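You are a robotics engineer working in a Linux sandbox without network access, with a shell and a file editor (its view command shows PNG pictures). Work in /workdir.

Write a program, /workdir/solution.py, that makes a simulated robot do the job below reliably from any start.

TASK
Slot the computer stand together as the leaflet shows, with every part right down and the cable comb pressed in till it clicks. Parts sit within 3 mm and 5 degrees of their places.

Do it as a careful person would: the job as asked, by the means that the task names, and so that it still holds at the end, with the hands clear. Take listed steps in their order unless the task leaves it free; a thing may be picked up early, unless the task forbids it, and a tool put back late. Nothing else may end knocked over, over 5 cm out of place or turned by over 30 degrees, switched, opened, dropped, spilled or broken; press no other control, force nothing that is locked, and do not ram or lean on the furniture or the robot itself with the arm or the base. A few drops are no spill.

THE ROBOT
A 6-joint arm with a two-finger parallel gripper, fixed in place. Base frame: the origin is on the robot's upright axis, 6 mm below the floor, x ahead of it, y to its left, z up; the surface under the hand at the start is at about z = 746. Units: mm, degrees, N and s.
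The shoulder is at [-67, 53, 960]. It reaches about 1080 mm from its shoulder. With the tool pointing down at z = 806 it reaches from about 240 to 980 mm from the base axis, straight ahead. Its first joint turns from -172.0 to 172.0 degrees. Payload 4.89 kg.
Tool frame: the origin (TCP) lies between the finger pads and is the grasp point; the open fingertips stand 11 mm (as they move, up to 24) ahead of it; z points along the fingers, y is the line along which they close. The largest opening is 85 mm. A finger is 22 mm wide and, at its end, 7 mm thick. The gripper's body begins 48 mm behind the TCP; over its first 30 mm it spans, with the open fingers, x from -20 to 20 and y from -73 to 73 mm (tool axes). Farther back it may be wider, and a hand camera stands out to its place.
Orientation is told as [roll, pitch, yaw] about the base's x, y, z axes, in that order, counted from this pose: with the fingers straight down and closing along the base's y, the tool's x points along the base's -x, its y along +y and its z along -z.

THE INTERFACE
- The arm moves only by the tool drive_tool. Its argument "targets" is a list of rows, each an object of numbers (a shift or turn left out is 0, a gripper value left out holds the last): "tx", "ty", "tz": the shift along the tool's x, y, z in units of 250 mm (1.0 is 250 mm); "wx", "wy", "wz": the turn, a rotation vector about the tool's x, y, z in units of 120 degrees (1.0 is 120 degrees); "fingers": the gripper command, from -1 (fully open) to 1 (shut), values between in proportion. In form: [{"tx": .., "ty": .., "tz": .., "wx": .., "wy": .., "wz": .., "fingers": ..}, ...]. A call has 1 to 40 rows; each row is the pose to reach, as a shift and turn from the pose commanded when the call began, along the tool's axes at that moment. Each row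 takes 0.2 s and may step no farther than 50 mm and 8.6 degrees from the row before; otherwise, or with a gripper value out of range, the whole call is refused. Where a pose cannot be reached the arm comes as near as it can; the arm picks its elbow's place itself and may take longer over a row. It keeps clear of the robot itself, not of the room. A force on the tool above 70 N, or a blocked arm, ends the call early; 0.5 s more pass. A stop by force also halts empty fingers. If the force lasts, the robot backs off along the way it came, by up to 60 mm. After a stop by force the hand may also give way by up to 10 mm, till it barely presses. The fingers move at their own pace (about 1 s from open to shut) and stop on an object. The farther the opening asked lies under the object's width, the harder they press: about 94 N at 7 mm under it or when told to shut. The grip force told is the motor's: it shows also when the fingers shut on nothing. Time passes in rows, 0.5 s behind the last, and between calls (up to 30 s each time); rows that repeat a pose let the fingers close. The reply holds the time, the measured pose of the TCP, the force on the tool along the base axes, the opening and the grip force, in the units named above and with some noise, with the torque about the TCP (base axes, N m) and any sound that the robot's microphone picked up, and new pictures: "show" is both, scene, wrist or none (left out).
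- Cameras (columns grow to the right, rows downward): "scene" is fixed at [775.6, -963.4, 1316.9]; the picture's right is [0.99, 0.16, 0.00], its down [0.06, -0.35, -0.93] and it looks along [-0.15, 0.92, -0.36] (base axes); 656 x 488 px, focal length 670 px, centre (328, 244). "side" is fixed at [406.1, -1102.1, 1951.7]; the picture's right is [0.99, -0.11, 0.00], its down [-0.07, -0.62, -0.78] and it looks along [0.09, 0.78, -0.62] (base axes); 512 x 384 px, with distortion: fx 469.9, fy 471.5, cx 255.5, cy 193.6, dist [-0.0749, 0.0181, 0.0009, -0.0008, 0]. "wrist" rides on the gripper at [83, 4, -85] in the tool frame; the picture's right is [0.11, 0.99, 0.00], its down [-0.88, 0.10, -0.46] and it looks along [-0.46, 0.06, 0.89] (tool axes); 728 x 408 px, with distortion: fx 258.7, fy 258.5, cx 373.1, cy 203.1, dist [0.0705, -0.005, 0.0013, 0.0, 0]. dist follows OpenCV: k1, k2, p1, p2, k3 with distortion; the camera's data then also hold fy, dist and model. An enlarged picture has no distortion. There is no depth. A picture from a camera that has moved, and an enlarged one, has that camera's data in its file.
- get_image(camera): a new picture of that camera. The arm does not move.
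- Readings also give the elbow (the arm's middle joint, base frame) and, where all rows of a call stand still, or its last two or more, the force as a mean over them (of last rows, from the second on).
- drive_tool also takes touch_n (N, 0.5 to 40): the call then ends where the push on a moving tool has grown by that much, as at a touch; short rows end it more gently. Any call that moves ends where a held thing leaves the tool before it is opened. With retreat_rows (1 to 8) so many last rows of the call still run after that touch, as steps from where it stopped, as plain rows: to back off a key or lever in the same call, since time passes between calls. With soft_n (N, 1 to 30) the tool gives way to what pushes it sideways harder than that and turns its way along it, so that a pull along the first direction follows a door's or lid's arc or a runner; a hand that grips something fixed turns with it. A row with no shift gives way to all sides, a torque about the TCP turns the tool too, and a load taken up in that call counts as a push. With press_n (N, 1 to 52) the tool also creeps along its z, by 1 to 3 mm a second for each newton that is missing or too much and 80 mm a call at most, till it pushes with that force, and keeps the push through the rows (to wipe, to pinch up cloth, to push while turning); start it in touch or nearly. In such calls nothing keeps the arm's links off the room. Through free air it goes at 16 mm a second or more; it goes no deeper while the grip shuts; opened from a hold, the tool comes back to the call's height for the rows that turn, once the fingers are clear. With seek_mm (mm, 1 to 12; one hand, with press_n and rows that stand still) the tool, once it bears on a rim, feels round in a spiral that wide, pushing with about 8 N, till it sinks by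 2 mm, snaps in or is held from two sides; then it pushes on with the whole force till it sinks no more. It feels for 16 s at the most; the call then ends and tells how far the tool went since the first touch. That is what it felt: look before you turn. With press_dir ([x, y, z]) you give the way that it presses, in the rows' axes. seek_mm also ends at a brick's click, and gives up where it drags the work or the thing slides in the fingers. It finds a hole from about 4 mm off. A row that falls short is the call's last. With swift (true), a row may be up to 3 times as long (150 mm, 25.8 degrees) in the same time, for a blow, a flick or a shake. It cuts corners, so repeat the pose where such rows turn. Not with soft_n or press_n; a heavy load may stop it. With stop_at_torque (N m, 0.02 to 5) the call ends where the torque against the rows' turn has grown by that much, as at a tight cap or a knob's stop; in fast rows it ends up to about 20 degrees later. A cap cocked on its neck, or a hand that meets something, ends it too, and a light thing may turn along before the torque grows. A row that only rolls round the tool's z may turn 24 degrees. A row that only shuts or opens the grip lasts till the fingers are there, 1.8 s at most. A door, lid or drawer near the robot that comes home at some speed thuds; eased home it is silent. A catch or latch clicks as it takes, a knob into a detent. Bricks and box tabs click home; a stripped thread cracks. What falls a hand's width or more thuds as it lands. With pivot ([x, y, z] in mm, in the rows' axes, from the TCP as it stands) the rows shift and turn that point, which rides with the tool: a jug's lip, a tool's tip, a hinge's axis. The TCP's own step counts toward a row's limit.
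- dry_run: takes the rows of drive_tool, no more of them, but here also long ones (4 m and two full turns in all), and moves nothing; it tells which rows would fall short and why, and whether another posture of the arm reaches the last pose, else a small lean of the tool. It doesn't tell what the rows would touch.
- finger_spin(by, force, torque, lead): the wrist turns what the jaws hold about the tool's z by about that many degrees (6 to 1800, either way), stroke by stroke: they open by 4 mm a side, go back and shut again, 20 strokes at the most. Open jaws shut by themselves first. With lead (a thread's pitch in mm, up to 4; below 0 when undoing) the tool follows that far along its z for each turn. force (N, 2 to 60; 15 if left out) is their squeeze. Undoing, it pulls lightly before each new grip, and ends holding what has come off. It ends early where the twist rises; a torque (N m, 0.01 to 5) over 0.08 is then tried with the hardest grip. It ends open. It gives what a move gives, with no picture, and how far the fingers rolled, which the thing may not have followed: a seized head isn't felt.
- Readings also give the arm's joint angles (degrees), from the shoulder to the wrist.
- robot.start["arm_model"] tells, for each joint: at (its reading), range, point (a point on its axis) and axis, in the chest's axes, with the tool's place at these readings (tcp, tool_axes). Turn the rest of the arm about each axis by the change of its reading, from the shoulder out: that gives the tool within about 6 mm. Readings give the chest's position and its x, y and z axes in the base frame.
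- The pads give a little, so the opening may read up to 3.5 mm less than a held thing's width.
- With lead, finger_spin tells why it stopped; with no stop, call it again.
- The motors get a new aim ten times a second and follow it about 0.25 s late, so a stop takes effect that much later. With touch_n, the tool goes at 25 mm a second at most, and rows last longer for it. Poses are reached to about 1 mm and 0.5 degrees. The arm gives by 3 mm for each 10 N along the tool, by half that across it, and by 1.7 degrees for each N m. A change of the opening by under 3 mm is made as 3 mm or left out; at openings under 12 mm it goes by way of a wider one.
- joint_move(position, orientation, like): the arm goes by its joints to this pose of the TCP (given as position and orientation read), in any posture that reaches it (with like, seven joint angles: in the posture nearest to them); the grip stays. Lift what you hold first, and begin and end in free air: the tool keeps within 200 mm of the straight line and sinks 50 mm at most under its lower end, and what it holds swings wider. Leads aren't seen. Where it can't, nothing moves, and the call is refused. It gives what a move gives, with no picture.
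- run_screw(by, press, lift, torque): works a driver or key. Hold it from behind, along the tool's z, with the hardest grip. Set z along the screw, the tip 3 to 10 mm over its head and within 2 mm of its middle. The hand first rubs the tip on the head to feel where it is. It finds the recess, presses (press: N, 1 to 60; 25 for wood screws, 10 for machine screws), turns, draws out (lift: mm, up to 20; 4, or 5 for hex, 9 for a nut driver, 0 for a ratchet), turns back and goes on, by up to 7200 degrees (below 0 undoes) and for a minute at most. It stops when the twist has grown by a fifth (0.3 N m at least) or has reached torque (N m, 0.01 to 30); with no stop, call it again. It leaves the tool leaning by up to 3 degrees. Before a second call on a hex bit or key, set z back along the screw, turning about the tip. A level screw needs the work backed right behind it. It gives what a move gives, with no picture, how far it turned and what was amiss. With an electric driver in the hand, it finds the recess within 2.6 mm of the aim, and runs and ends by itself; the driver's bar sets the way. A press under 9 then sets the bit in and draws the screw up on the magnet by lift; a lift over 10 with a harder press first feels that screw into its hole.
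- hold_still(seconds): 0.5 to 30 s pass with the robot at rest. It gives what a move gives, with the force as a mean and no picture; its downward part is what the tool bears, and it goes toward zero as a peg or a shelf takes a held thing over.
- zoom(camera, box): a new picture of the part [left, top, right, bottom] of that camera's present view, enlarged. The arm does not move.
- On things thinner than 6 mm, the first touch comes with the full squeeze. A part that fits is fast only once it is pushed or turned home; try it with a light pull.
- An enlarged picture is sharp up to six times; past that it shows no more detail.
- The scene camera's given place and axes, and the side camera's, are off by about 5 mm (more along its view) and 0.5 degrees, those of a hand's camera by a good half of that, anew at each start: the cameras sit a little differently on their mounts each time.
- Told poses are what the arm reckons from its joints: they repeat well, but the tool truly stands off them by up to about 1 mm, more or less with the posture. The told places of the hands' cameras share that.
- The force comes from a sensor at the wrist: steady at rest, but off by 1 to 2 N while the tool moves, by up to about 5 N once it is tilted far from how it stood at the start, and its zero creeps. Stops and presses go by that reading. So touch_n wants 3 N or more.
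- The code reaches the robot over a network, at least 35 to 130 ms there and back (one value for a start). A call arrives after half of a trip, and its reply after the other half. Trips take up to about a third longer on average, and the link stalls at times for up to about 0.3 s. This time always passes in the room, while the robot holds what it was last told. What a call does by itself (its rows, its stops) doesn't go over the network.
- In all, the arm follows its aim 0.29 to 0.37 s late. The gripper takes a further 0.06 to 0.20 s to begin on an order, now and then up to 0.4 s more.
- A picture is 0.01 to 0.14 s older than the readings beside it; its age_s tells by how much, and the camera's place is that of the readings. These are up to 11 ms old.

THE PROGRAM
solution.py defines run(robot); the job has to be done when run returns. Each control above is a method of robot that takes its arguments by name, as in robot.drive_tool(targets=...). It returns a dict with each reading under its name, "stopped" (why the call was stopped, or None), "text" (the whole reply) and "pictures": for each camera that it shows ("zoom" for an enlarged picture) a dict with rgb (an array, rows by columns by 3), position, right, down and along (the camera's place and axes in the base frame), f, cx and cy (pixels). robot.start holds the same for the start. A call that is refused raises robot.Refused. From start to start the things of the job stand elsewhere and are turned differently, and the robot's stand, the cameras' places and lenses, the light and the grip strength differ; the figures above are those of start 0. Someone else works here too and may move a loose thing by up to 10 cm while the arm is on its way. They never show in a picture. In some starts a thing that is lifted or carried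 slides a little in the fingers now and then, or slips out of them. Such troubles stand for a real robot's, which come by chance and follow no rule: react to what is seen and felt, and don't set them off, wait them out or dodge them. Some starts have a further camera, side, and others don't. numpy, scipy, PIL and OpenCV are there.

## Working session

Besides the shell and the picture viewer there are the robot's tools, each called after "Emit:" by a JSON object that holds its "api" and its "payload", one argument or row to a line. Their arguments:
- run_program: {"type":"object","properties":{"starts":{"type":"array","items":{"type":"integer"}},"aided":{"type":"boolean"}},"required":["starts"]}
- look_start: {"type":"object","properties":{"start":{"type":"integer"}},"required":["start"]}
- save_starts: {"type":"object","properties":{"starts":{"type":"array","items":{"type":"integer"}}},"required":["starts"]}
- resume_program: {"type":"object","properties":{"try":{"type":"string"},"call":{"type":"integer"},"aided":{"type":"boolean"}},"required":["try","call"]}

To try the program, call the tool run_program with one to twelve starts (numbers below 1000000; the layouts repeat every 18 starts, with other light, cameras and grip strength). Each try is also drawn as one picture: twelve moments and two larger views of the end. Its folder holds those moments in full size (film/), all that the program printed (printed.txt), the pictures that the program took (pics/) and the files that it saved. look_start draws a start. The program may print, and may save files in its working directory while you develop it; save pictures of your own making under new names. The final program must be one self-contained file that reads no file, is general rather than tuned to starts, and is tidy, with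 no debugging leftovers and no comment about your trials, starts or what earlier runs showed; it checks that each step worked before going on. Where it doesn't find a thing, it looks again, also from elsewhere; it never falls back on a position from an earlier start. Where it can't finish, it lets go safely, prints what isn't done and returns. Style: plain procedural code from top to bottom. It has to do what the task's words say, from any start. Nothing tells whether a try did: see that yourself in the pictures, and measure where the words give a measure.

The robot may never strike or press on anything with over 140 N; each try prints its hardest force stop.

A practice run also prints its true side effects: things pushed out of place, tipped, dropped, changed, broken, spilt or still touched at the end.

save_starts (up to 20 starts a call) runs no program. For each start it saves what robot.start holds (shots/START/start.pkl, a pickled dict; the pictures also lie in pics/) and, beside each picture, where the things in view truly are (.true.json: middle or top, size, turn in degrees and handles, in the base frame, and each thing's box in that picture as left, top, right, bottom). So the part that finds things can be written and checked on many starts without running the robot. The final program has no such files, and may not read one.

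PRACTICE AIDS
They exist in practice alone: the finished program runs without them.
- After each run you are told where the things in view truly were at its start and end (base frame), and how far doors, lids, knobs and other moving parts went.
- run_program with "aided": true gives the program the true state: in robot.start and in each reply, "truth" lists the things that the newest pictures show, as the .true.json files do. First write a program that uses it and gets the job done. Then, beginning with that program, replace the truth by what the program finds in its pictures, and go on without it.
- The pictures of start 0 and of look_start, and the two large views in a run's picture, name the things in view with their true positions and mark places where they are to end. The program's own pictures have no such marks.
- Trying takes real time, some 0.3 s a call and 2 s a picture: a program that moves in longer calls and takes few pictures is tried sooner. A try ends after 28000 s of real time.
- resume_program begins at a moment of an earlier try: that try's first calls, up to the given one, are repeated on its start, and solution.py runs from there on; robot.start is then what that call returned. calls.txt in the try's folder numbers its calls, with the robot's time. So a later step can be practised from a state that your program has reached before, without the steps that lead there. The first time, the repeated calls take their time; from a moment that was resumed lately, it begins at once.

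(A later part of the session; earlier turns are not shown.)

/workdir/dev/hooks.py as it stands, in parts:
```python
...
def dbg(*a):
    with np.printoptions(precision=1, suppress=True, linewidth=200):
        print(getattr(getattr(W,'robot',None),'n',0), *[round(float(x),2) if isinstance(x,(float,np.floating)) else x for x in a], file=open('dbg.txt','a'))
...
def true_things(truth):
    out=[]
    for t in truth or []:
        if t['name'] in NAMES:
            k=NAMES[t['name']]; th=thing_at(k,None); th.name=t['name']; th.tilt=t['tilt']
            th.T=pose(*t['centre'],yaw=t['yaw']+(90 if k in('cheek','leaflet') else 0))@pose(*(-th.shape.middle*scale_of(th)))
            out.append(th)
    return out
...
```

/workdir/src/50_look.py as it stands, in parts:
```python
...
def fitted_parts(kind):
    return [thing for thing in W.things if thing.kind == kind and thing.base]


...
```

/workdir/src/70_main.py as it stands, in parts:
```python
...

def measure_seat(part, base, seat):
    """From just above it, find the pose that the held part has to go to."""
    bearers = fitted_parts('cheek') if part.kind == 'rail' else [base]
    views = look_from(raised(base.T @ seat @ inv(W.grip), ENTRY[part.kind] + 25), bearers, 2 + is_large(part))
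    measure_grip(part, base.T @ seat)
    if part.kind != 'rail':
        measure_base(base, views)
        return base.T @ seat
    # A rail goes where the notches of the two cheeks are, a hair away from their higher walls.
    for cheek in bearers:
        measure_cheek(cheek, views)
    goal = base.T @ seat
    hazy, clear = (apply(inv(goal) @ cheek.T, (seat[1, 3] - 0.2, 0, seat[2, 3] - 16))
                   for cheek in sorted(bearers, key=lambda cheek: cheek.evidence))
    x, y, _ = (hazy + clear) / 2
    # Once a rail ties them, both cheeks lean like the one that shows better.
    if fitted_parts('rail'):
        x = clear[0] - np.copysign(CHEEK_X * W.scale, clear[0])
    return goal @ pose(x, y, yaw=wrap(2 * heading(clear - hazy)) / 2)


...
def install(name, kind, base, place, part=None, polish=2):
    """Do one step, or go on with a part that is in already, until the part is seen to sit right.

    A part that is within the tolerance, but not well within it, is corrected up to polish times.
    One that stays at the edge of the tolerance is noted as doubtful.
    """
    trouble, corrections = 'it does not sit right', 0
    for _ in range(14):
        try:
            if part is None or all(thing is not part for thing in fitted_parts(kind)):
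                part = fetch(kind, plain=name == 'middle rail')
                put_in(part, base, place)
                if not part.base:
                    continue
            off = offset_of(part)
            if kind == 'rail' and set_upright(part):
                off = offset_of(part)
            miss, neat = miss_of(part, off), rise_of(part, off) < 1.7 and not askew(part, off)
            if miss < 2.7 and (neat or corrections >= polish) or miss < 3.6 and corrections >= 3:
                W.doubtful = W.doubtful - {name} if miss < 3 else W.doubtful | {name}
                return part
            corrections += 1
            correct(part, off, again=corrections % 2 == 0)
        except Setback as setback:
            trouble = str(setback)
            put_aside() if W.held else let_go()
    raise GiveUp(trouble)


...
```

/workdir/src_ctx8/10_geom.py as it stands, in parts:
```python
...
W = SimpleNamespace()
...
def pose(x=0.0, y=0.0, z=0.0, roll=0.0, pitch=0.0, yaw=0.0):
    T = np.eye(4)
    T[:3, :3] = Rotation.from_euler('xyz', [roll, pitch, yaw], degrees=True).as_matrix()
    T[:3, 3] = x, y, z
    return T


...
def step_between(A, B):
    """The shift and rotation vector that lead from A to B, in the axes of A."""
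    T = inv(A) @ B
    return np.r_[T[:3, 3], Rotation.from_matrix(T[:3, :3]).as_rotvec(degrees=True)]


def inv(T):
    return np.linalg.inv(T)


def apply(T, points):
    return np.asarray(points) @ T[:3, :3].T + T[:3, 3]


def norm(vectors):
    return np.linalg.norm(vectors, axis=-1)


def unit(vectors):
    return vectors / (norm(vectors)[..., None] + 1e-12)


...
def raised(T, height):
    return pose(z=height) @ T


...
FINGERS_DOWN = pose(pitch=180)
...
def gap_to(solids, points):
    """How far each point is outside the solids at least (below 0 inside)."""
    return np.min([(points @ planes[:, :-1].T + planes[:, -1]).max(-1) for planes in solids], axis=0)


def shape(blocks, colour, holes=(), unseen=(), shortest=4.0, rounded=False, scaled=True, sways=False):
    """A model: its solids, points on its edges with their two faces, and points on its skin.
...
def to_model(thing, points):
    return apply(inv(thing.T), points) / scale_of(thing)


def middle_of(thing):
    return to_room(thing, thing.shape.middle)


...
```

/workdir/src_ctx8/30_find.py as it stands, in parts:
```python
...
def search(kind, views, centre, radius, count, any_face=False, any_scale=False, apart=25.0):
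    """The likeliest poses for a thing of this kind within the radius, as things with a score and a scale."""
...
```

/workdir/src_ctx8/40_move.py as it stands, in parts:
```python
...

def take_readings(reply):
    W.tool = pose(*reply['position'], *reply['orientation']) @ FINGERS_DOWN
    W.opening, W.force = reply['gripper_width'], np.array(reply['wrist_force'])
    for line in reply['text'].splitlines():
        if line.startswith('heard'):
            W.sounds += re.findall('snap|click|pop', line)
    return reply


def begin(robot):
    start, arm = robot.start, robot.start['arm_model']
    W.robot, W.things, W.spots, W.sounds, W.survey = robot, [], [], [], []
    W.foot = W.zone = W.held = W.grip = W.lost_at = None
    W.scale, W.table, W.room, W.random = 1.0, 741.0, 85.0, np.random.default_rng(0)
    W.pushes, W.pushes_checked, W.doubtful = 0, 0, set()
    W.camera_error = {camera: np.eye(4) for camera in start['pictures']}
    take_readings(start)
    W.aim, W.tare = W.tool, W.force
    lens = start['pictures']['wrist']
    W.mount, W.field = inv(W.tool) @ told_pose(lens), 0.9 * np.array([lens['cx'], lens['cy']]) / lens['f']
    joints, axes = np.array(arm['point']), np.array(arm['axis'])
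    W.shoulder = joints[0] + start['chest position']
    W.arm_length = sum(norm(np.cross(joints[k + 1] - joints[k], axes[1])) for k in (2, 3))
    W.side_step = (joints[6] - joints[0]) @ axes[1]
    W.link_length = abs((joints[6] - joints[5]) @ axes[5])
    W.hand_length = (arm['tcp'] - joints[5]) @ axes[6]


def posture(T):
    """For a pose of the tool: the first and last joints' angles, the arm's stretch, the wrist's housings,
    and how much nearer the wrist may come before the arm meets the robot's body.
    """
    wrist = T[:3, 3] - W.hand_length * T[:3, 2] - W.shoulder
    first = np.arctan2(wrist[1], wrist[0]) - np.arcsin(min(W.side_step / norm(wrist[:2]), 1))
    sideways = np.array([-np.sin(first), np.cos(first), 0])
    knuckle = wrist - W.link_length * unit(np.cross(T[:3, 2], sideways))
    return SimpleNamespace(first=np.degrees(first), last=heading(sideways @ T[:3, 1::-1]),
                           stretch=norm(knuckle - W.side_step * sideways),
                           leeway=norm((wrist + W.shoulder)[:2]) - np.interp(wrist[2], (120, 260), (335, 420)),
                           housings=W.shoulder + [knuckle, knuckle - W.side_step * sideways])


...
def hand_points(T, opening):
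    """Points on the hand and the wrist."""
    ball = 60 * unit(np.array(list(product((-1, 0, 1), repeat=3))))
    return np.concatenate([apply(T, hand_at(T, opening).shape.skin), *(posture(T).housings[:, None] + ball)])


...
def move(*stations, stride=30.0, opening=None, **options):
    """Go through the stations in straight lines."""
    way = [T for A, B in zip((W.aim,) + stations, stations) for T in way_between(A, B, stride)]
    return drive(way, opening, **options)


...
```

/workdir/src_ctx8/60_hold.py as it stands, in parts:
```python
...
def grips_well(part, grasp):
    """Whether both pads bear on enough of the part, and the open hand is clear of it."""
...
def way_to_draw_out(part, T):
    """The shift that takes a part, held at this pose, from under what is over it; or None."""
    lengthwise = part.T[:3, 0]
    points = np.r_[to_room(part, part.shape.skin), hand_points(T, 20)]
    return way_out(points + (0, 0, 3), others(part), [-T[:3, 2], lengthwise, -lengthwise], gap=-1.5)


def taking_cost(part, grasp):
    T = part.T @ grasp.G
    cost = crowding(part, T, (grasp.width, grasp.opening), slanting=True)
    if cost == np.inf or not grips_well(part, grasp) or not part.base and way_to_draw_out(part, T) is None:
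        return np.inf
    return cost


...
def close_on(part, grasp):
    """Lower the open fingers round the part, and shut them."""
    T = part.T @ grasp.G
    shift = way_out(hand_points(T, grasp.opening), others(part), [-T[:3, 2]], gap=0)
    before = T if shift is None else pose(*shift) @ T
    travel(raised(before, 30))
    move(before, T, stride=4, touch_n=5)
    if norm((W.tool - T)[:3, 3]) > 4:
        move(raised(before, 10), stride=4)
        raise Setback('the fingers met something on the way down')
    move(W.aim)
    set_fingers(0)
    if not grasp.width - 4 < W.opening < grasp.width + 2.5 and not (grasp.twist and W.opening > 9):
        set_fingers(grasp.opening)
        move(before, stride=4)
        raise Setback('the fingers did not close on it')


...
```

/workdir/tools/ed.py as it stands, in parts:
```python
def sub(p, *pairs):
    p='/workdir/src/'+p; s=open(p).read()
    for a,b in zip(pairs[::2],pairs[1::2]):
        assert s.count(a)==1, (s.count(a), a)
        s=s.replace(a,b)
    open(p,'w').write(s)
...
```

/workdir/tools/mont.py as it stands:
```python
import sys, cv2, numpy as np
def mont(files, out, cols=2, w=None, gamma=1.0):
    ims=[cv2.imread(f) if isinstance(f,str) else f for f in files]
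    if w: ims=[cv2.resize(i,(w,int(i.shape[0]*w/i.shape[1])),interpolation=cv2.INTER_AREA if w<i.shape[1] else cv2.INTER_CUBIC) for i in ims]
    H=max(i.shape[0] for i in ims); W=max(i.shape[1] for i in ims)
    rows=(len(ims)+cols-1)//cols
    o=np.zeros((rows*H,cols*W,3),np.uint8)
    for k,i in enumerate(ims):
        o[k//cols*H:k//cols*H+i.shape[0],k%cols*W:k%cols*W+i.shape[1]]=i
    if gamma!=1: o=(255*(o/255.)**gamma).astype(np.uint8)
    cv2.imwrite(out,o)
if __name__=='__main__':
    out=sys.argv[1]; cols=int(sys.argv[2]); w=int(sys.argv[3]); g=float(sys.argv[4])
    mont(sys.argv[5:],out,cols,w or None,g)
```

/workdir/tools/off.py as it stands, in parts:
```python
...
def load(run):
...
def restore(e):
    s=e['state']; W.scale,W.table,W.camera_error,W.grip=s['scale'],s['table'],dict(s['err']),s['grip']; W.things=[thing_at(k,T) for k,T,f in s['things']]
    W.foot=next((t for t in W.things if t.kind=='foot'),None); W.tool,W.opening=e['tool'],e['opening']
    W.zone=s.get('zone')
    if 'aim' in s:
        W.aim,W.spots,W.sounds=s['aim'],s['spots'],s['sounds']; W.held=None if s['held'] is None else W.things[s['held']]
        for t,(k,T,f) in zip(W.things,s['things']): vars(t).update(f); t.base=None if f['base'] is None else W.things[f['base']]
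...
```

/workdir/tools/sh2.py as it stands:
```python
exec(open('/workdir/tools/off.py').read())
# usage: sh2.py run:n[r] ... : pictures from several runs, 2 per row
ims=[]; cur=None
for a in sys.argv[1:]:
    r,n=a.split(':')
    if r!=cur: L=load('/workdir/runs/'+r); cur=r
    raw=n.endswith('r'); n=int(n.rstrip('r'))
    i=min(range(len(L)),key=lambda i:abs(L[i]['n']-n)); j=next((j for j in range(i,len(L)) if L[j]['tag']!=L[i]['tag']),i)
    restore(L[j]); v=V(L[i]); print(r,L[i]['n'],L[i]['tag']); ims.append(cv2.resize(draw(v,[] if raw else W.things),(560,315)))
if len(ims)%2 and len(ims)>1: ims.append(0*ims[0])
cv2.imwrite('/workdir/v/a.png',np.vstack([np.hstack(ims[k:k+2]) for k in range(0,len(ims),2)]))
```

```bash
cd /workdir && awk '$1>=95 && $1<=146' runs/057_start139/dbg.txt | cut -c1-150; grep calibrate runs/057_start139/dbg.txt;  python3 tools/sh2.py 057_start139:115 057_start139:116 057_start139:119 057_start139:120 057_start140:76
```

```text
97       fit_foot -> True foot(613,393,746 l0 s0.00 m0.97 h0.87 e0.98 true-1-1-0)
100       measure_grip cheek(525,446,842 l0 s0.00 m0.83 h0.00 e0.64 true+1+0-0) [ 8.5 -0.2 75.9]
102     feel_down -> 7.2
109     push <531,453,831.1> 42 -> True height -4.6
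121     fit_foot -> True foot(613,393,746 l0 s0.00 m0.73 h0.71 e0.62 true-1-1-0)
121   offset_of cheek(526,445,808 l0 s0.00 m0.83 h0.00 e0.64 true+1+0-2) -> [-0.4 -0.5  2.1 -0.2 -0.4 -0.1]
121     plan cheek(526,445,808 l0 s0.00 m0.83 h0.00 e0.64 true+1+0-2) -> grasp at <9,0,72.9> w10 o26 tw0 #0
134     push <530,453,828.1> 42 -> True height -2.5
137   straighten cheek(526,445,808 l0 s0.00 m0.83 h0.00 e0.64 true-0+0-3)
145     fit_foot -> True foot(612,393,746 l0 s0.00 m0.71 h0.67 e0.60 true-0-1-0)
145   offset_of cheek(526,445,808 l1 s0.00 m0.83 h0.00 e0.64 true+0-0-3) -> [ 0.  -0.4  2.2 -0.3 -0.4  0.1]
145     plan cheek(526,445,808 l0 s0.00 m0.83 h0.00 e0.64 true+0-0-3) -> grasp at <9,0,72.9> w10 o26 tw0 #0
26 calibrate foot(612,393,746 l0 s0.00 m0.96 h0.83 e0.97 true+1+0-0) s1.067 [ 2.8  1.7  6.6 -0.   0.  -0.6]
057_start139 115 install/offset_of
057_start139 116 install/offset_of
057_start139 119 install/offset_of
057_start139 120 install/offset_of
057_start140 76 install/pick/still_there
```

View /workdir/v/a.png

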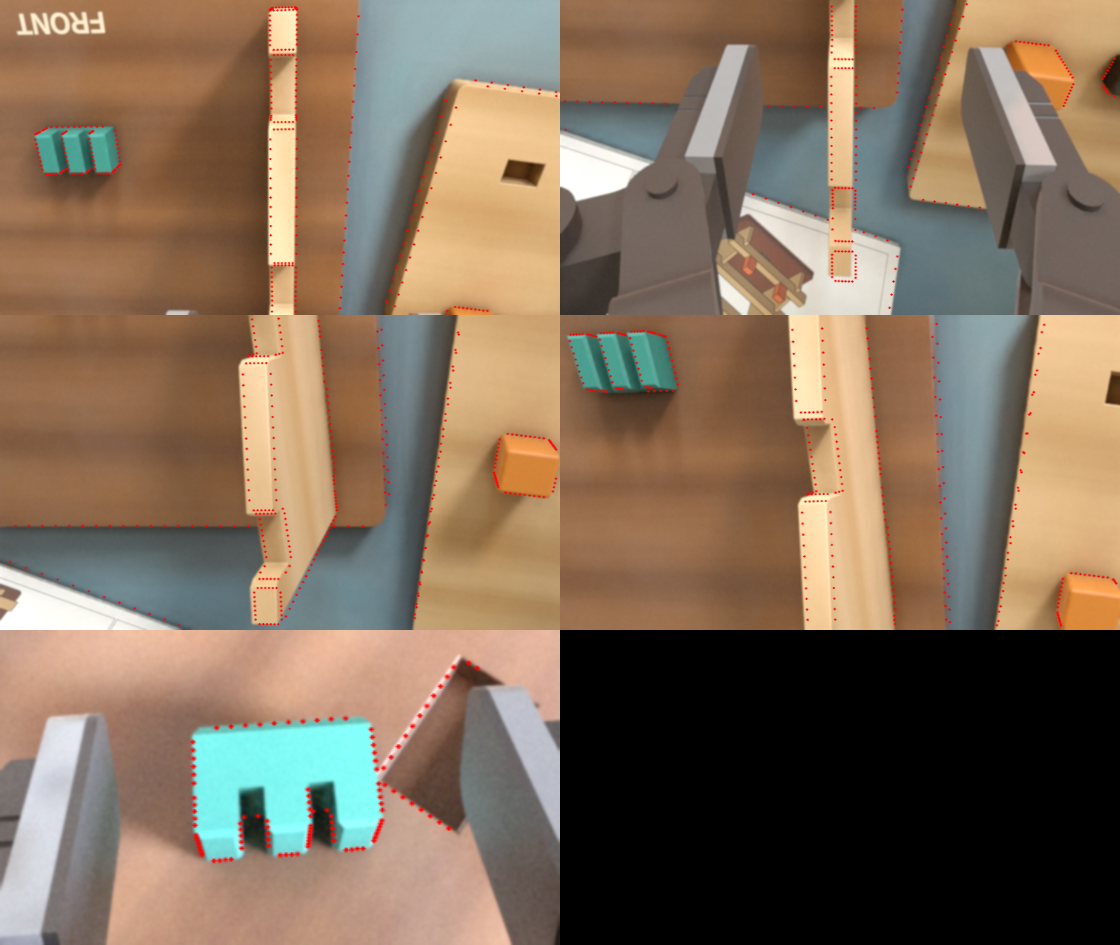

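```bash
cd /workdir; grep "^78 " runs/057_start140/moves.txt; grep -l "leant" runs/*/moves.txt; grep -h "leant" runs/0[2-5]*/moves.txt | grep -v "^$" | cut -c1-135 | awk 'NR%3==1' | head -12; ls runs/057_start140/film; python3 - <<'EOF'
import pickle,numpy as np
s=pickle.load(open('/workdir/runs/057_start140/log.pkl','rb')); a=s['arm_model']
for k in a: print(k,np.round(a[k],2).tolist() if not isinstance(a[k],str) else a[k])
print(s['chest position'])
EOF
sed -n '/^def hand_at/,/^def /p;/^def hand_shape/,/^def /p' src/10_geom.py src/20_see.py
```

```text
78 170.3 ['close_on'] 9 {'touch_n': 5} [412.8, 474.1, 801.0] [-1.1, 60.3, -176.4] F [-3.4, -3.0, -2.6] [0.22, -0.61, 0.31] w 50.5 0.1 j7 -147.6 ['the forearm leant on something, up to 76 N', 'hardest press of base, trunk or arm so far: 75 N', 'stops so far: 1', 'stopped in row 9: the arm was blocked (forearm on something outside); the commanded pose is now the measured one']
runs/057_start140/moves.txt
78 170.3 ['close_on'] 9 {'touch_n': 5} [412.8, 474.1, 801.0] [-1.1, 60.3, -176.4] F [-3.4, -3.0, -2.6] [0.22, -0.61, 0.31] w 50.5 0.1 j
114 235.5 ['close_on'] 9 {'touch_n': 5} [412.5, 473.5, 799.2] [-1.4, 60.2, -176.6] F [-3.4, -3.3, -2.3] [0.24, -0.61, 0.37] w 50.5 0.1 
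150 300.7 ['close_on'] 9 {'touch_n': 5} [412.8, 474.1, 798.6] [-1.4, 60.2, -176.8] F [-3.2, -3.0, -2.4] [0.2, -0.57, 0.33] w 50.5 0.0 j
174 343.2 ['close_on'] 9 {'touch_n': 5} [412.6, 472.8, 799.0] [-1.2, 60.4, -176.7] F [-3.5, -3.3, -2.1] [0.22, -0.58, 0.36] w 50.5 0.0 
199 386.5 ['close_on'] 1 {} [407.1, 478.8, 785.6] [-1.0, 60.0, -176.2] F [-3.9, -3.4, -1.7] [0.24, -0.55, 0.36] w 50.5 0.1 j7 -146.6 ['
00_0s.png
01_39s.png
02_80s.png
03_137s.png
04_192s.png
05_244s.png
06_352s.png
07_441s.png
08_613s.png
09_761s.png
10_991s.png
11_1021s.png
at [-3.91, 1.86, 0.0, 107.77, 109.66, 90.01, -3.91]
range [[-170.0, 170.0], [-95.0, 112.0], [0.0, 0.0], [2.0, 164.0], [-66.0, 273.0], [-170.0, 170.0], [-175.0, 175.0]]
point [[60.0, 0.0, 0.0], [69.4, 137.7, 0.0], [69.4, 137.7, 0.0], [74.3, 6.0, 424.8], [442.6, -19.2, 293.1], [451.3, 107.6, 293.1], [551.1, 100.7, 193.1]]
axis [[0.0, 0.0, 1.0], [0.07, 1.0, 0.0], [0.0, 0.0, 0.0], [0.07, 1.0, 0.0], [-0.07, -1.0, 0.0], [-1.0, 0.07, -0.0], [0.0, -0.0, -1.0]]
def hand_at(T, opening):
    """The gripper with its camera, as a thing."""
    kind = f'hand {opening:.0f}'
    if kind not in SHAPES:
        y, tip = round(opening) / 2, fingertip(opening)
        pad = block((-11, 11), (y, y + 7), (tip - 37, tip))
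        back = np.r_[block((-8, 8), (y + 6, y + 12), (tip - 7, tip - 6)),
                     block((-8, 8), (y + 6, y + 14), (tip - 38, tip - 14))]
        links = np.r_[block((-15, 15), (y, y + 29), (tip - 46, tip - 37)),
                      block((-20, 20), (6, 58 + y / 3), (-80, -62 + y / 4))]
        body = np.r_[block((-20, 20), (-20, 20), (-49, -48)), block((-39, 39), (-42, 42), (-150, -80))]
        rest = [back, back * [1, -1, 1], links, links * [1, -1, 1], body,
                block((-64, -38), (-20, 20), (-145, -85)), block((-48, 48), (-48, 48), (-290, -150), side=25)]
        SHAPES[kind] = shape([pad, pad * [1, -1, 1]], None, unseen=rest, scaled=False)
        camera = shape([block((-22, 32), (-22, 22), (-40, 12))], None).skin + W.mount[:3, 3]
        SHAPES[kind].skin = np.r_[SHAPES[kind].skin, camera]
    return thing_at(kind, T)


def thing_at(kind, T):Traceback (most recent call last):
  File "<stdin>", line 3, in <module>
    return _wrapfunc(a, 'round', decimals=decimals, out=out)
    return _wrapit(obj, method, *args, **kwds)
    result = getattr(arr, method)(*args, **kwds)
numpy._core._exceptions._UFuncOutputCastingError: Cannot cast ufunc 'multiply' output from dtype('float64') to dtype('bool') with casting rule 'same_kind'
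```

View /workdir/runs/057_start140/film.png

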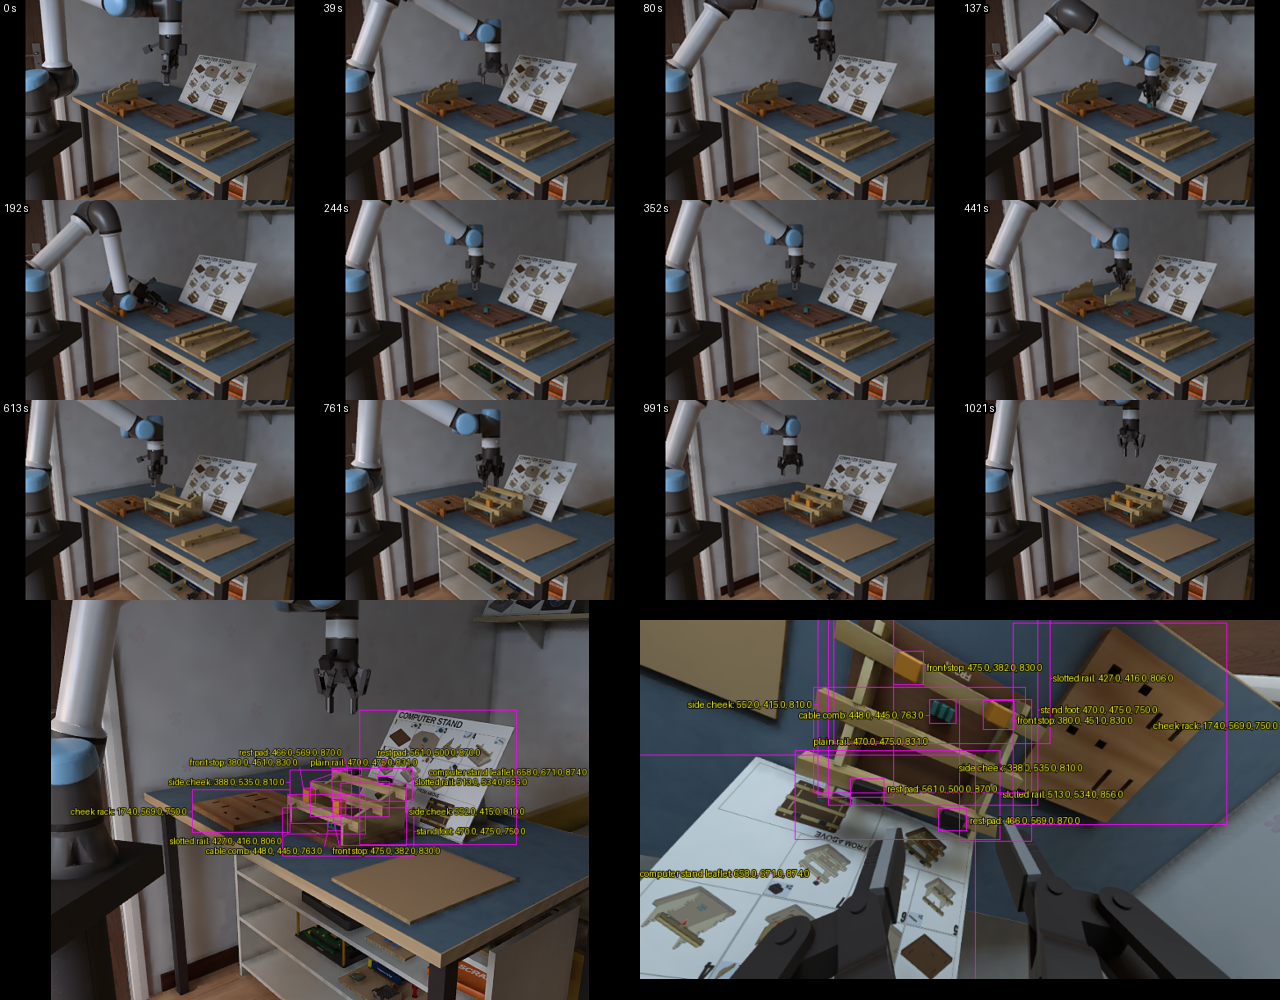

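```bash
cd /workdir && cat > /tmp/t.py <<'EOF'
exec(open('/workdir/tools/off.py').read())
L=load('/workdir/runs/057_start140'); e=[e for e in L if e['n']==76][0]; restore(e)
print(W.table,W.shoulder,W.side_step,W.link_length,W.hand_length)
for p in ([412.8,474.1,801,-1.1,60.3,-176.4],[406.3,480.3,783,0,60,-175.4],[405.9,479.5,793,.2,60,-175.3]):
    T=pose(*p)@FINGERS_DOWN; H=posture(T).housings; print(H, H[:,2]-W.table,[ (t.kind,round(float(gap_to(t.shape.solids,to_model(t,H)).min()))) for t in W.things if norm(middle_of(t)-H[1])<300])
a=W.robot.start['arm_model']; J=np.array(a['point']); print((J-J[0])@np.array(a['axis'][1]))
EOF
python3 /tmp/t.py; python3 -c "
from PIL import Image
im=Image.open('/workdir/runs/057_start140/film/04_192s.png'); print(im.size); im.crop((130,130,430,330)).resize((900,600),3).point(lambda v:255*(v/255)**.6).save('/workdir/v/a.png')"
```

```text
740.9683656978725 [ 60.    0.1 960.1] 133.96141 99.98104000000001 242.05064000000002
[[165.85 400.13 847.12]
 [277.28 325.79 847.12]] [106.16 106.16] [('foot', 118), ('rack', 82), ('cheek', 117), ('stop', 77), ('stop', 125), ('comb', 155), ('pad', 128)]
[[160.15 405.32 831.72]
 [273.   333.14 831.72]] [90.75 90.75] [('foot', 115), ('rack', 68), ('cheek', 110), ('stop', 62), ('stop', 120), ('comb', 159), ('pad', 127)]
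[[159.67 404.87 841.84]
 [272.55 332.74 841.84]] [100.87 100.87] [('foot', 115), ('rack', 78), ('cheek', 110), ('stop', 67), ('stop', 121), ('comb', 159), ('pad', 128)]
[  0.   138.02 138.02   6.96   6.94 134.04 133.96]
(640, 400)
```

View /workdir/v/a.png

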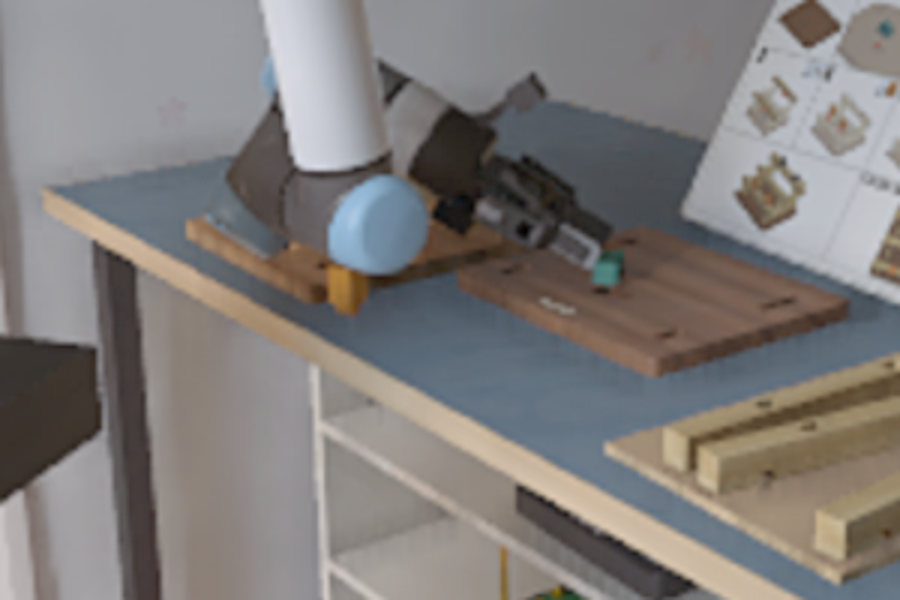

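```bash
cd /workdir && cat > /tmp/e.py <<'EOF'
exec(open('/workdir/tools/ed.py').read())
sub('40_move.py',"housings=W.shoulder + [knuckle, knuckle - W.side_step * sideways])","housings=W.shoulder + np.linspace(knuckle, knuckle - W.side_step * sideways, 6))",
"""    ball = 60 * unit(np.array(list(product((-1, 0, 1), repeat=3))))
""","","housings[:, None] + ball)","housings[:, None] + HOUSING)",
"def take_readings(","""# The lower half of a ball that holds a section of the wrist's housings.
HOUSING = np.array([pose(pitch=dip, yaw=137.5 * k)[:3, 0] * 68
                    for k, dip in enumerate(np.degrees(np.arcsin(np.linspace(-0.2, 1, 50))))])


def take_readings(""",
"W.robot, W.things, W.spots, W.sounds, W.survey = robot, [], [], [], []","W.robot, W.things, W.spots, W.sounds, W.survey, W.barred = robot, [], [], [], [], []")
sub('60_hold.py',"""        move(raised(before, 10), stride=4)
""","""        W.barred.append(T)
        move(raised(before, max(10, W.tool[2, 3] - T[2, 3])), stride=4)
""",
"""    if cost == np.inf or not grips_well(part, grasp) or not part.base and way_to_draw_out(part, T) is None:
        return np.inf
    return cost""","""    if cost == np.inf or any(norm(step_between(T, barred)) < 12 for barred in W.barred):
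        return np.inf
    return cost if grips_well(part, grasp) and (part.base or way_to_draw_out(part, T) is not None) else np.inf""",
"def taking_cost(part, grasp):\n",'def taking_cost(part, grasp):\n    """The cost of taking the part where it lies; infinite also where the hand has met something before."""\n')
EOF
python3 /tmp/e.py; cat tools/t_rise.sh tools/t_rise.py; cat > /tmp/t.py <<'EOF'
import glob,pickle,re
for d in sorted(glob.glob('/workdir/runs/05[37]_*')):
    s=pickle.load(open(d+'/log.pkl','rb')); f=[t for t in s['truth'] if t['name']=='stand foot'][0]
    l=[l for l in open(d+'/dbg.txt') if ' calibrate' in l][0]
    R=[float(l.split('[')[-1].split()[2]) for l in open(d+'/dbg.txt') if 'offset_of' in l and re.search('cheek|rail',l)]
    print(d[-12:],f['size'][:2],'ds %.1f'%(250*float(re.search(r' s([01]\.\d{3})',l)[1])-f['size'][0]),l.split('true')[1].strip(),sorted(R)[len(R)//2])
EOF
python3 /tmp/t.py
```

```text
export OMP_NUM_THREADS=1 OPENBLAS_NUM_THREADS=1
python3 tools/t_rise.py 0 & python3 tools/t_rise.py 1; wait
python3 - <<'P'
import pickle,numpy as np
np.set_printoptions(precision=2,suppress=True)
(N,A),(_,B)=[pickle.load(open(f'/workdir/v/rise{k}.pkl','rb')) for k in (0,1)]
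for tag in sorted({r[0][:3] for r in A+B}):
    X=np.array([r[2] for r in A+B if r[0].startswith(tag)]); print(tag,len(X))
    for k,n in enumerate(N): print(' ',n.ljust(8),'mean y,z,p',X[:,k,:3].mean(0),'sd',X[:,k,:3].std(0),'rise>1.7:',(X[:,k,3]>1.7).sum(),'max',X[:,k,3].max().round(1),'min z',X[:,k,1].min().round(1))
P
exec(open('/workdir/tools/off.py').read())
travel=lambda *a:None; find_foot_again=lambda:None
def al(shape_of,keep_x=True,reach=3):
    def align(views,thing):
        seen=thing_at('foot',W.foot.T); seen.shape,parts=shape_of()
        if fit(seen,views,level_freedom(seen,1,0,0.3),reach,blockers=others(*parts))>0.45:
            st=step_between(W.foot.T,seen.T)*[keep_x,1,1,1,1,1]
            for v in views: v.told=W.foot.T@inv(W.foot.T@from_step(st))@v.told
    return align
C={}
def blocks(parts): return [to_model(W.foot,to_room(p,h.points)) for p in parts for h in p.shape.hulls]
def s_comp():
    parts=[t for t in others(P) if t.base is W.foot and is_large(t)]
    if 'c' not in C: C['c']=foot_shape(blocks(parts))
    return C['c'],parts+[W.foot]
def s_cheeks():
    parts=fitted_parts('cheek')
    if 'k' not in C: C['k']=shape(blocks(parts),'wood',sways=True)
    return C['k'],parts
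def s_all():
    parts=fitted_parts('cheek')+[W.foot]
    if 'a' not in C: C['a']=shape(blocks(parts),'wood',sways=True,shortest=8)
    return C['a'],parts
VAR={'foot':align,'none':lambda *a:None,'comp':al(s_comp),'cheeks':al(s_cheeks),'cheeks2':al(s_cheeks,reach=1.5),'all':al(s_all),'all2':al(s_all,reach=1.5)}
runs=sorted(glob.glob('/workdir/runs/05[13]_*'))[int(sys.argv[1])::2]; R=[]
_raised=raised; _ff=fit_foot
for run in runs:
    L=load(run); got=0
    prev=last=0
    for l in open(run+'/dbg.txt'):
        if ' offset_of ' in l: prev,last=last,int(l.split()[0])
        m=re.match(r'(\d+) +offset_of rail\((-?\d+),(-?\d+),(\d+)',l)
        if not m or got>=9: continue
        g=[e for e in L if prev<e['n']<=int(m[1]) and e['tag'].endswith('offset_of')][-6:]; restore(g[0]); TT=true_things([t for e in g for t in e['truth']])
        for r in fitted_parts('rail'):
            if abs(r.seat[1,3])<1: r.shape=SHAPES['plain rail']
        P=min(fitted_parts('rail'),key=lambda t:norm(middle_of(t)-np.array(m.groups()[1:],float)))
        true=lambda p:min((t for t in TT if t.kind==p.kind),key=lambda t:norm(middle_of(t)-middle_of(p)))
        if true(P).tilt>0 or true(P).T[2,3]-true(W.foot).T[2,3]-P.seat[2,3]>1.1: continue
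        got+=1; vs=[V(e) for e in g]; told=[v.told for v in vs]; k=sum(np.allclose(e['tool'],g[0]['tool']) for e in g); look_at=lambda *a:[x for x in (vs[:k],vs[k:]) if x]; len(g)<6 and print(run,m[1],len(g),k); _ff(vs); fit_foot=lambda *a:True; T0=P.T; row=[]; C.clear()
        raised=lambda T,h:_raised(T,h if h in(4,9) else 0)
        for name,align in VAR.items():
            for v,t in zip(vs,told): v.told=t
            P.T=T0; off=offset_of(P); row.append([off[1],off[2],off[4],rise_of(P,off*[1,1,0,1,1,1])+max(0,off[2])])
        R.append((run[-12:],int(m[1]),np.array(row)))
pickle.dump((list(VAR),R),open(f'/workdir/v/rise{sys.argv[1]}.pkl','wb'))
053_start120 [248.0, 198.0] ds -1.2 +1-0+1) s0.987 [-0.4  1.9  3.3 -0.1  0.1 -0.2] 0.0
053_start126 [263.0, 211.0] ds -0.2 +0+0+0) s1.051 [ 2.7  4.2 12.2  0.1 -0.2  0.3] -0.0
053_start127 [250.0, 200.0] ds -0.8 +0-0-1) s0.997 [-5.  -0.  -0.6  0.1  0.1 -0.1] 4.9
053_start128 [234.0, 187.0] ds 0.2 +0+0-0) s0.937 [ 2.7 -3.   1.4 -0.  -0.3 -0.5] 0.2
053_start129 [248.0, 199.0] ds 0.5 +1+0+0) s0.994 [ 3.3 -4.3 -0.3  0.   0.1  0. ] 0.1
053_start130 [238.0, 190.0] ds -1.0 +0+2+1) s0.948 [ 2.1  1.3  3.1 -0.1  0.3 -0.2] 0.1
053_start131 [261.0, 209.0] ds -0.2 +0-1-0) s1.043 [-0.1  1.9 -0.8  0.1 -0.1 -0.1] 0.2
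053_start132 [251.0, 201.0] ds 0.0 -0-0-0) s1.004 [-0.6  1.1 -2.1 -0.1 -0.   0. ] 0.0
053_start133 [268.0, 214.0] ds 0.0 -0-0-0) s1.072 [ 2.5 -1.5 -1.7 -0.  -0.1 -0.1] 0.0
053_start134 [237.0, 189.0] ds -1.2 +0-0+1) s0.943 [ 1.8 -0.9 -4.  -0.1 -0.2  0.1] 0.2
053_start135 [253.0, 203.0] ds -0.8 +1-0+0) s1.009 [ 1.1  1.6  0.9  0.2  0.2 -0.3] 0.1
053_start136 [266.0, 213.0] ds -0.8 +0-1-0) s1.061 [-1.4 -1.8  4.2  0.5 -0.2  0.2] 0.1
057_start127 [250.0, 200.0] ds -0.8 +0-0-1) s0.997 [-4.9 -0.1 -0.7  0.1  0.  -0.1] 0.3
057_start128 [234.0, 187.0] ds -0.2 -0-0-0) s0.935 [ 3.  -2.8  1.8  0.  -0.4 -0.3] 0.3
057_start134 [237.0, 189.0] ds -1.0 +0-0+1) s0.944 [ 1.7 -0.9 -4.  -0.1 -0.2  0.1] 0.4
057_start136 [266.0, 213.0] ds -0.5 +0-1-0) s1.062 [-1.4 -1.8  4.3  0.5 -0.2  0.1] 0.0
057_start137 [246.0, 197.0] ds -0.2 +0-1+1) s0.983 [ 5.9 -0.2  8.9 -0.1 -0.4 -0.1] 0.4
057_start138 [248.0, 198.0] ds -1.0 +0-1+1) s0.988 [ 0.1 -1.3  5.2  0.3 -0.  -0.4] 0.3
057_start139 [267.0, 213.0] ds -0.2 +1+0-0) s1.067 [ 2.8  1.7  6.6 -0.   0.  -0.6] 0.8
057_start140 [268.0, 214.0] ds 0.0 -0+0-0) s1.072 [ 0.6 -3.6  5.9  0.2  0.1 -0.4] -0.0
057_start141 [269.0, 215.0] ds -0.2 +0-0+0) s1.075 [ 1.3 -0.5 -0.8  0.1 -0.2  0.3] 0.1
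057_start142 [253.0, 203.0] ds 0.0 -0+1+0) s1.012 [ 4.  -0.3 -0.3  0.2  0.2 -0.3] 0.4
057_start143 [235.0, 188.0] ds -0.8 +1-0+0) s0.937 [ 0.3 -1.8  3.8 -0.2  0.1  0.3] 0.0
057_start144 [263.0, 211.0] ds -0.8 +1-0+1) s1.049 [-0.5  1.5  0.3  0.1 -0.  -0.2] 0.1
```

```bash
cd /workdir && cat > /tmp/e.py <<'EOF'
exec(open('/workdir/tools/ed.py').read())
sub('70_main.py',"or miss < 3.6 and corrections >= 3:","or miss < min(1.2 * corrections, 5):")
EOF
python3 /tmp/e.py; cat > tools/t_splay.py <<'EOF'
exec(open('/workdir/tools/off.py').read())
import itertools
for run in sorted(glob.glob('/workdir/runs/05[137]_*'))[int(sys.argv[1])::2]:
    L=load(run); D=[l.split() for l in open(run+'/dbg.txt')]
    G=[(t,list(g)) for t,g in itertools.groupby(L,key=lambda e:e['tag'])]
    for i,(tag,g) in enumerate(G):
        s=g[0]['state']
        if tag.endswith('measure_seat') and s['held'] is not None and s['things'][s['held']][0]=='rail':
            e=G[i+1][1][0]; restore(e); TT=true_things(e['truth']); f=[t for t in TT if t.kind=='foot'][0]; F=W.foot.T.copy(); F[:3,3]=f.T[:3,3]
            C=sorted(fitted_parts('cheek'),key=lambda c:c.seat[0,3])
            sw=[apply(inv(W.foot.T)@c.T,(0,0,66))[0]-c.seat[0,3] for c in C]; dy=[apply(inv(W.foot.T)@c.T,(0,0,66))[1] for c in C]
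            tr=sorted((apply(inv(F),middle_of(t))[0],t.tilt) for t in TT if t.kind=='cheek')
            fe=next(d for d in D if d[1:2]==['feel_down'] and int(d[0])>e['n']); of=next(d for d in D if d[1:2]==['offset_of'] and int(d[0])>e['n'])
            S=[d[d.index('->')+1] for d in D if d[1:2]==['sway_of'] and int(d[0])>e['n']][:2]
            print(run[-12:],'sway %.1f %.1f  dy %.1f %.1f'%(*sw,*dy),'true splay %.1f'%(tr[1][0]-tr[0][0]-190*W.scale),tr[0][1],tr[1][1],'f',fe[3],' '.join(of[of.index('->')+1:]),S,flush=True)
            break
EOF
export OMP_NUM_THREADS=1; (python3 tools/t_splay.py 0 >/tmp/a.txt & python3 tools/t_splay.py 1 > /tmp/b.txt; wait); sort /tmp/a.txt /tmp/b.txt | tr -d "'"
```

```text
051_start101 sway -0.2 0.1  dy -0.0 0.0 true splay 0.1 0 0 f 5.8 [-0.9 0.2 0.2 0. -0.3 0.1] [1.3, 0.9]
051_start104 sway 0.1 0.1  dy 0.6 0.6 true splay 0.3 0 0 f -1.1 [ 0.4 -0.5 0. -0. 0.3 0.1] [0.0, 0.1]
051_start119 sway -0.4 -0.2  dy 0.1 0.7 true splay 0.2 0 0 f 10.0 [ 0.3 0.1 0.4 -0.2 0.1 0.3] [-0.0, 0.1]
051_start120 sway -0.2 -0.7  dy -0.0 0.4 true splay 0.0 0 0 f 0.0 [-0.5 0. 0.1 -0.1 -0. 0.1] [0.0, -0.1]
051_start121 sway 0.2 -0.2  dy 0.4 0.4 true splay -0.0 0 0 f -1.0 [-1.3 0.3 -0. 0. 0. -0.1] [0.9, 0.6]
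051_start122 sway -0.1 -0.3  dy 0.4 0.9 true splay -0.3 0 0 f -0.7 [ 0.7 -0.8 0. -0. 0.3 0.1] [-0.2, 0.2]
051_start123 sway -0.1 -0.2  dy -0.1 0.3 true splay 0.2 0 0 f -0.9 [ 0.6 -0.1 0.1 0. 0. 0. ] [-0.0, 0.1]
051_start124 sway -0.1 -0.0  dy 0.1 0.1 true splay -0.0 0 0 f 4.5 [ 0.6 -0.1 0. -0. 0.1 -0. ] [-0.1, -0.7]
051_start125 sway 0.0 0.3  dy 0.0 0.0 true splay 0.2 0 0 f -0.6 [ 0.2 -0.2 0. -0. 0.1 0. ] [0.2, 0.3]
051_start126 sway -0.0 0.2  dy 0.5 0.7 true splay 1.5 0 0 f 6.8 [ 8.3 0.1 8. 0. -0.4 0. ] [0.0, 0.2]
051_start128 sway -0.2 0.2  dy -0.0 0.3 true splay 0.6 0 0 f -0.8 [-0.4 -0.1 0.3 -0. -0.1 0.1] [-0.5, 0.0]
053_start120 sway -0.2 0.2  dy 0.2 0.2 true splay 1.1 0 0 f 0.0 [-0.7 0.1 0.4 0. -0.3 0.1] [1.2, 0.9]
053_start126 sway 0.4 0.1  dy 0.5 0.6 true splay 0.1 0 0 f -0.7 [-0.2 -0.4 0.2 0. -0.2 0. ] [-0.1, 0.1]
053_start127 sway 0.1 -0.3  dy 0.2 0.2 true splay -0.2 0 0 f 15.7 [3.6 0. 4.4 0. 1.8 0.1] [3.7, 5.0]
053_start128 sway -0.1 -0.0  dy -0.1 0.3 true splay 0.5 0 0 f 4.6 [-0.5 0.8 4.1 -0. -2.3 0.6] [-0.1, -0.5]
053_start129 sway -0.0 0.1  dy 0.3 0.7 true splay 0.3 0 0 f 2.5 [0.1 0.2 0.3 0. 0.2 0.1] [0.1, -0.3]
053_start130 sway -0.1 0.1  dy 0.3 0.3 true splay 1.1 0 0 f -0.3 [-0.3 -0.5 0. 0. -0.1 0. ] [-0.0, 0.1]
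053_start131 sway 0.0 0.2  dy 0.2 0.2 true splay 0.0 0 0 f 0.2 [-0.6 -0. 0.5 -0. -0.3 0.1] [-0.3, -0.2]
053_start132 sway -0.2 0.1  dy 0.1 -0.2 true splay 0.9 0 0 f 5.5 [-0.5 0.3 0.5 0. -0.2 0. ] [0.5, 0.6]
053_start133 sway -0.0 0.3  dy 0.4 0.8 true splay -0.4 0 0 f -0.5 [-0. 0. 0. 0. -0. 0.] [-0.0, 0.2]
053_start134 sway -0.1 0.1  dy 0.1 -0.0 true splay -0.0 0 0 f 0.9 [ 1.9 -0.1 0.5 0. 0.1 -0.1] [-2.3, -2.9]
053_start135 sway -0.1 -0.1  dy 0.5 0.2 true splay 0.8 0 0 f 1.7 [ 0.1 -0. 0.6 -0. 0. 0.1] [-0.5, -0.1]
053_start136 sway 0.0 0.1  dy 0.3 0.3 true splay 0.3 0 0 f -1.3 [ 0.1 -0.2 0.1 0. 0.1 -0. ] [0.1, 0.2]
057_start127 sway 0.2 0.4  dy -0.1 -0.1 true splay -0.3 0 0 f 8.7 [-2.3 0.3 3.9 -0. -1.8 0.1] [2.0, -1.5]
057_start128 sway -0.3 -0.0  dy 0.2 0.3 true splay -0.7 0 0 f 2.1 [-0.1 0.3 0.2 0. -0.1 -0.1] [0.2, 0.0]
057_start134 sway -0.1 -0.0  dy 0.1 0.5 true splay 0.8 0 0 f 1.2 [ 1.8 -0.1 0.5 -0. 0.1 0. ] [-2.4, -2.7]
057_start136 sway 0.2 -0.1  dy 0.2 0.2 true splay -0.6 0 0 f -0.8 [ 0.5 -0.2 0.4 0. 0.3 0. ] [0.0, 0.1]
057_start137 sway 0.0 0.3  dy -0.3 -0.3 true splay -0.2 0 0 f 4.6 [ 1.5 -0. 0.6 0. 0.2 0.1] [1.8, 2.3]
057_start138 sway -0.6 -0.1  dy 0.1 -0.3 true splay 1.0 0 0 f 8.0 [ 0.7 -0. 4.7 -0. -2.5 0.1] [-0.3, -1.8]
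057_start139 sway -0.5 -0.0  dy -0.7 -0.3 true splay 0.6 0 0 f -0.5 [-0.1 -0. 0. -0. -0.1 0.1] [-0.3, 0.0]
057_start140 sway -0.1 0.0  dy 0.2 0.4 true splay 0.3 0 0 f -1.1 [-0.6 -0.3 0.3 0. -0.1 -0. ] [-0.1, 0.1]
057_start141 sway -0.2 0.2  dy 0.4 0.1 true splay 1.0 0 0 f -0.4 [-0.5 0.4 0.1 0. -0.2 -0.1] [-0.0, 0.3]
057_start142 sway -0.2 -0.1  dy -0.0 0.1 true splay -0.0 0 0 f -0.3 [ 0.5 0. 0.1 -0. 0. -0.1] [0.0, 0.2]
057_start143 sway -0.6 -0.5  dy -0.0 -0.1 true splay -0.2 0 1 f -0.7 [-0. -0. -0. -0. -0. -0.1] [-0.1, -0.1]
057_start144 sway -0.2 0.2  dy 0.3 0.5 true splay 1.0 0 0 f 1.7 [-0.2 -0.4 0. -0. 0.1 0. ] [-0.2, 0.1]
```

```bash
cd /workdir; cat tools/t_drop.py | head -70
```

```text
# usage: t_drop.py KINDS N MODE [layouts] ; MODE path|in|next
exec(open('/workdir/tools/off.py').read())
import textwrap
LAY=pickle.load(open('tools/layouts.pkl','rb')); load('runs/020_start14'); N=int(sys.argv[2]); MODE=sys.argv[3]; TT=[]; tot={}
ACT=[]
def travel(T,o=None): W.tool=W.aim=T
def move(*S,**k): W.tool=W.aim=S[-1]
def pick(part,g): W.cur=part; ACT.append('t' if g.twist else 'g')
def set_down(goal):
    part=W.cur; part.T=raised(goal,-3)
for k,(things,W.scale,W.table,_) in sorted(LAY.items()):
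    if len(sys.argv)>4 and str(k) not in sys.argv[4].split(','): continue
    rng=np.random.default_rng(k); W.things=[thing_at(a,T) for a,T,n in things]; W.spots=[]
    src=open('/workdir/src/50_look.py').read(); exec(textwrap.dedent(src[src.index('    # Between the large'):src.index('def loose_parts')]))
    W.foot=[t for t in W.things if t.kind=='foot'][0]; placed={'foot':W.foot}; out=f'{k}:'; W.zone=pose(*W.foot.T[:3,3],yaw=heading(W.foot.T[:3,3]))
    for name,kind,base,place in STEPS:
        c=[t for t in W.things if t.kind==kind and t.seat is None]
        if not c: continue
        part=c[0]; base=placed[base]; home=middle_of(part); seats=free_seats(kind,base,place)
        if kind in sys.argv[1]:
            for _ in range(N):
                for _ in range(500):
                    R=[T for T in rests_of(part.shape) if apply(T,part.shape.middle)[2]<25]; r=R[rng.integers(len(R))].copy(); r[:3,3]*=W.scale
                    p=home+rng.uniform()*((base.T@seats[0])[:3,3]-home)+rng.normal(size=3)*40; yaw=rng.uniform(0,360); z=0
                    if MODE=='in': p=to_room(W.foot,[*rng.uniform(-90,90,2),0])
                    if MODE=='next' and len(c)>1: p=to_room(c[1],[rng.normal()*8,rng.choice([-1,1])*rng.uniform(20,28),0]); yaw=heading(c[1].T[:3,0])+rng.normal(); z=8
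                    part.T=pose(*p[:2],W.table+(17*W.scale if plate_gaps([p])[0]<0 else z),yaw=yaw)@r
                    if clearance(to_room(part,part.shape.skin),others(part))>-0.5: break
                res='X'; ACT.clear(); p0=to_model(W.foot,middle_of(part))
                for it in range(7):
                    t0=time.time(); n=len(ACT)
                    if plan(part,[base.T@s for s in seats],56 if kind=='cheek' else 31,base): res='.'; break
                    try: turn_up(part)
                    except Setback: res='N'; break
                    finally: TT.append(time.time()-t0)
                    if len(ACT)==n: ACT.append('p')
                out+=' '+''.join(ACT)+res+(f'({p0[0]:.0f},{p0[1]:.0f})' if res!='.' else ''); tot[res]=tot.get(res,0)+1
        part.seat=seats[0]; part.base=base; part.T=base.T@seats[0]; placed[name]=part
    print(out,end='  ',flush=True)
print(tot,'time',np.mean(TT).round(),np.max(TT).round())
```

```bash
cd /workdir && export OMP_NUM_THREADS=1 OPENBLAS_NUM_THREADS=1; (timeout 550 python3 tools/t_drop.py cheek 2 path > /tmp/a.txt 2>&1 & timeout 550 python3 tools/t_drop.py comb,rail,stop,pad 1 path > /tmp/b.txt 2>&1; wait); cat /tmp/a.txt; echo; cat /tmp/b.txt
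```

```text
0: . g. . .  1: . g. . .  2: . . . g.  3: . . . gggg.  4: g. . . .  5: . . g. g.  6: g. . . g.  7: . ppN(-342,-27) ggg. gg.  8: g. . . g.  9: . . g. g.  10: pppppppX(-368,0) N(-379,9) . pg.  11: . . g. .  12: g. . . g.  13: . . gg. gg.  14: . . . g.  15: g. g. gg. gg.  17: . . g. .  {'.': 65, 'N': 2, 'X': 1} time 3.0 10.0

0: g. g. g. g. g. g. N(-113,-67) .  1: . . g. . g. t. g. N(-111,-22)  2: t. g. g. . pN(56,-75) N(-12,-4) g. gg.  3: g. g. g. g. N(-48,-17) . t. g.  4: . g. g. g. g. g. pN(-16,65) tg.  
```

```bash
cd /workdir && cat > /tmp/t.py <<'EOF'
import glob,re,numpy as np
for d in sorted(sum((glob.glob(f'/workdir/runs/{a}_*') for a in '020 021 037 038 047 051 053 057'.split()),[])):
    D=open(d+'/dbg.txt').read(); m=re.search(r'calibrate foot\((-?\d+),(-?\d+)',D)
    if not m: continue
    f=np.array(m.groups(),float); out=[]
    for m in re.finditer(r'lose (\w+)\((-?\d+),(-?\d+),(\d+).*\n.*!! (\w+) Setback it slipped',D):
        out.append('%s d%.0f %s'%(m[1],np.linalg.norm(np.array([m[2],m[3]],float)-f),m[5][:4]))
    if out: print(d[-12:],*out,sep=' | ')
EOF
python3 /tmp/t.py; ls -d runs/0{20,21,37,38,47,51,53,57}_* | wc -l
```

```text
s/021_start1 | comb d34 meas | comb d36 meas | cheek d319 meas
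s/021_start6 | cheek d95 meas | pad d59 meas
s/037_start1 | rail d227 meas
s/037_start2 | rail d259 meas | rail d336 meas
038_start103 | cheek d385 meas | rail d235 meas
038_start104 | rail d171 meas
038_start106 | comb d240 meas
038_start107 | rail d263 meas | rail d108 meas | pad d201 meas
038_start109 | rail d167 meas
047_start104 | comb d44 meas | cheek d102 feel | cheek d103 meas
047_start111 | stop d100 meas
051_start104 | cheek d330 meas
051_start119 | rail d76 meas
051_start120 | pad d191 meas
051_start121 | rail d240 meas
051_start128 | cheek d335 meas
053_start130 | comb d47 meas | pad d221 meas
053_start134 | cheek d345 meas | rail d329 meas
057_start134 | rail d232 meas
057_start142 | stop d199 meas
057_start144 | rail d226 meas
74
```

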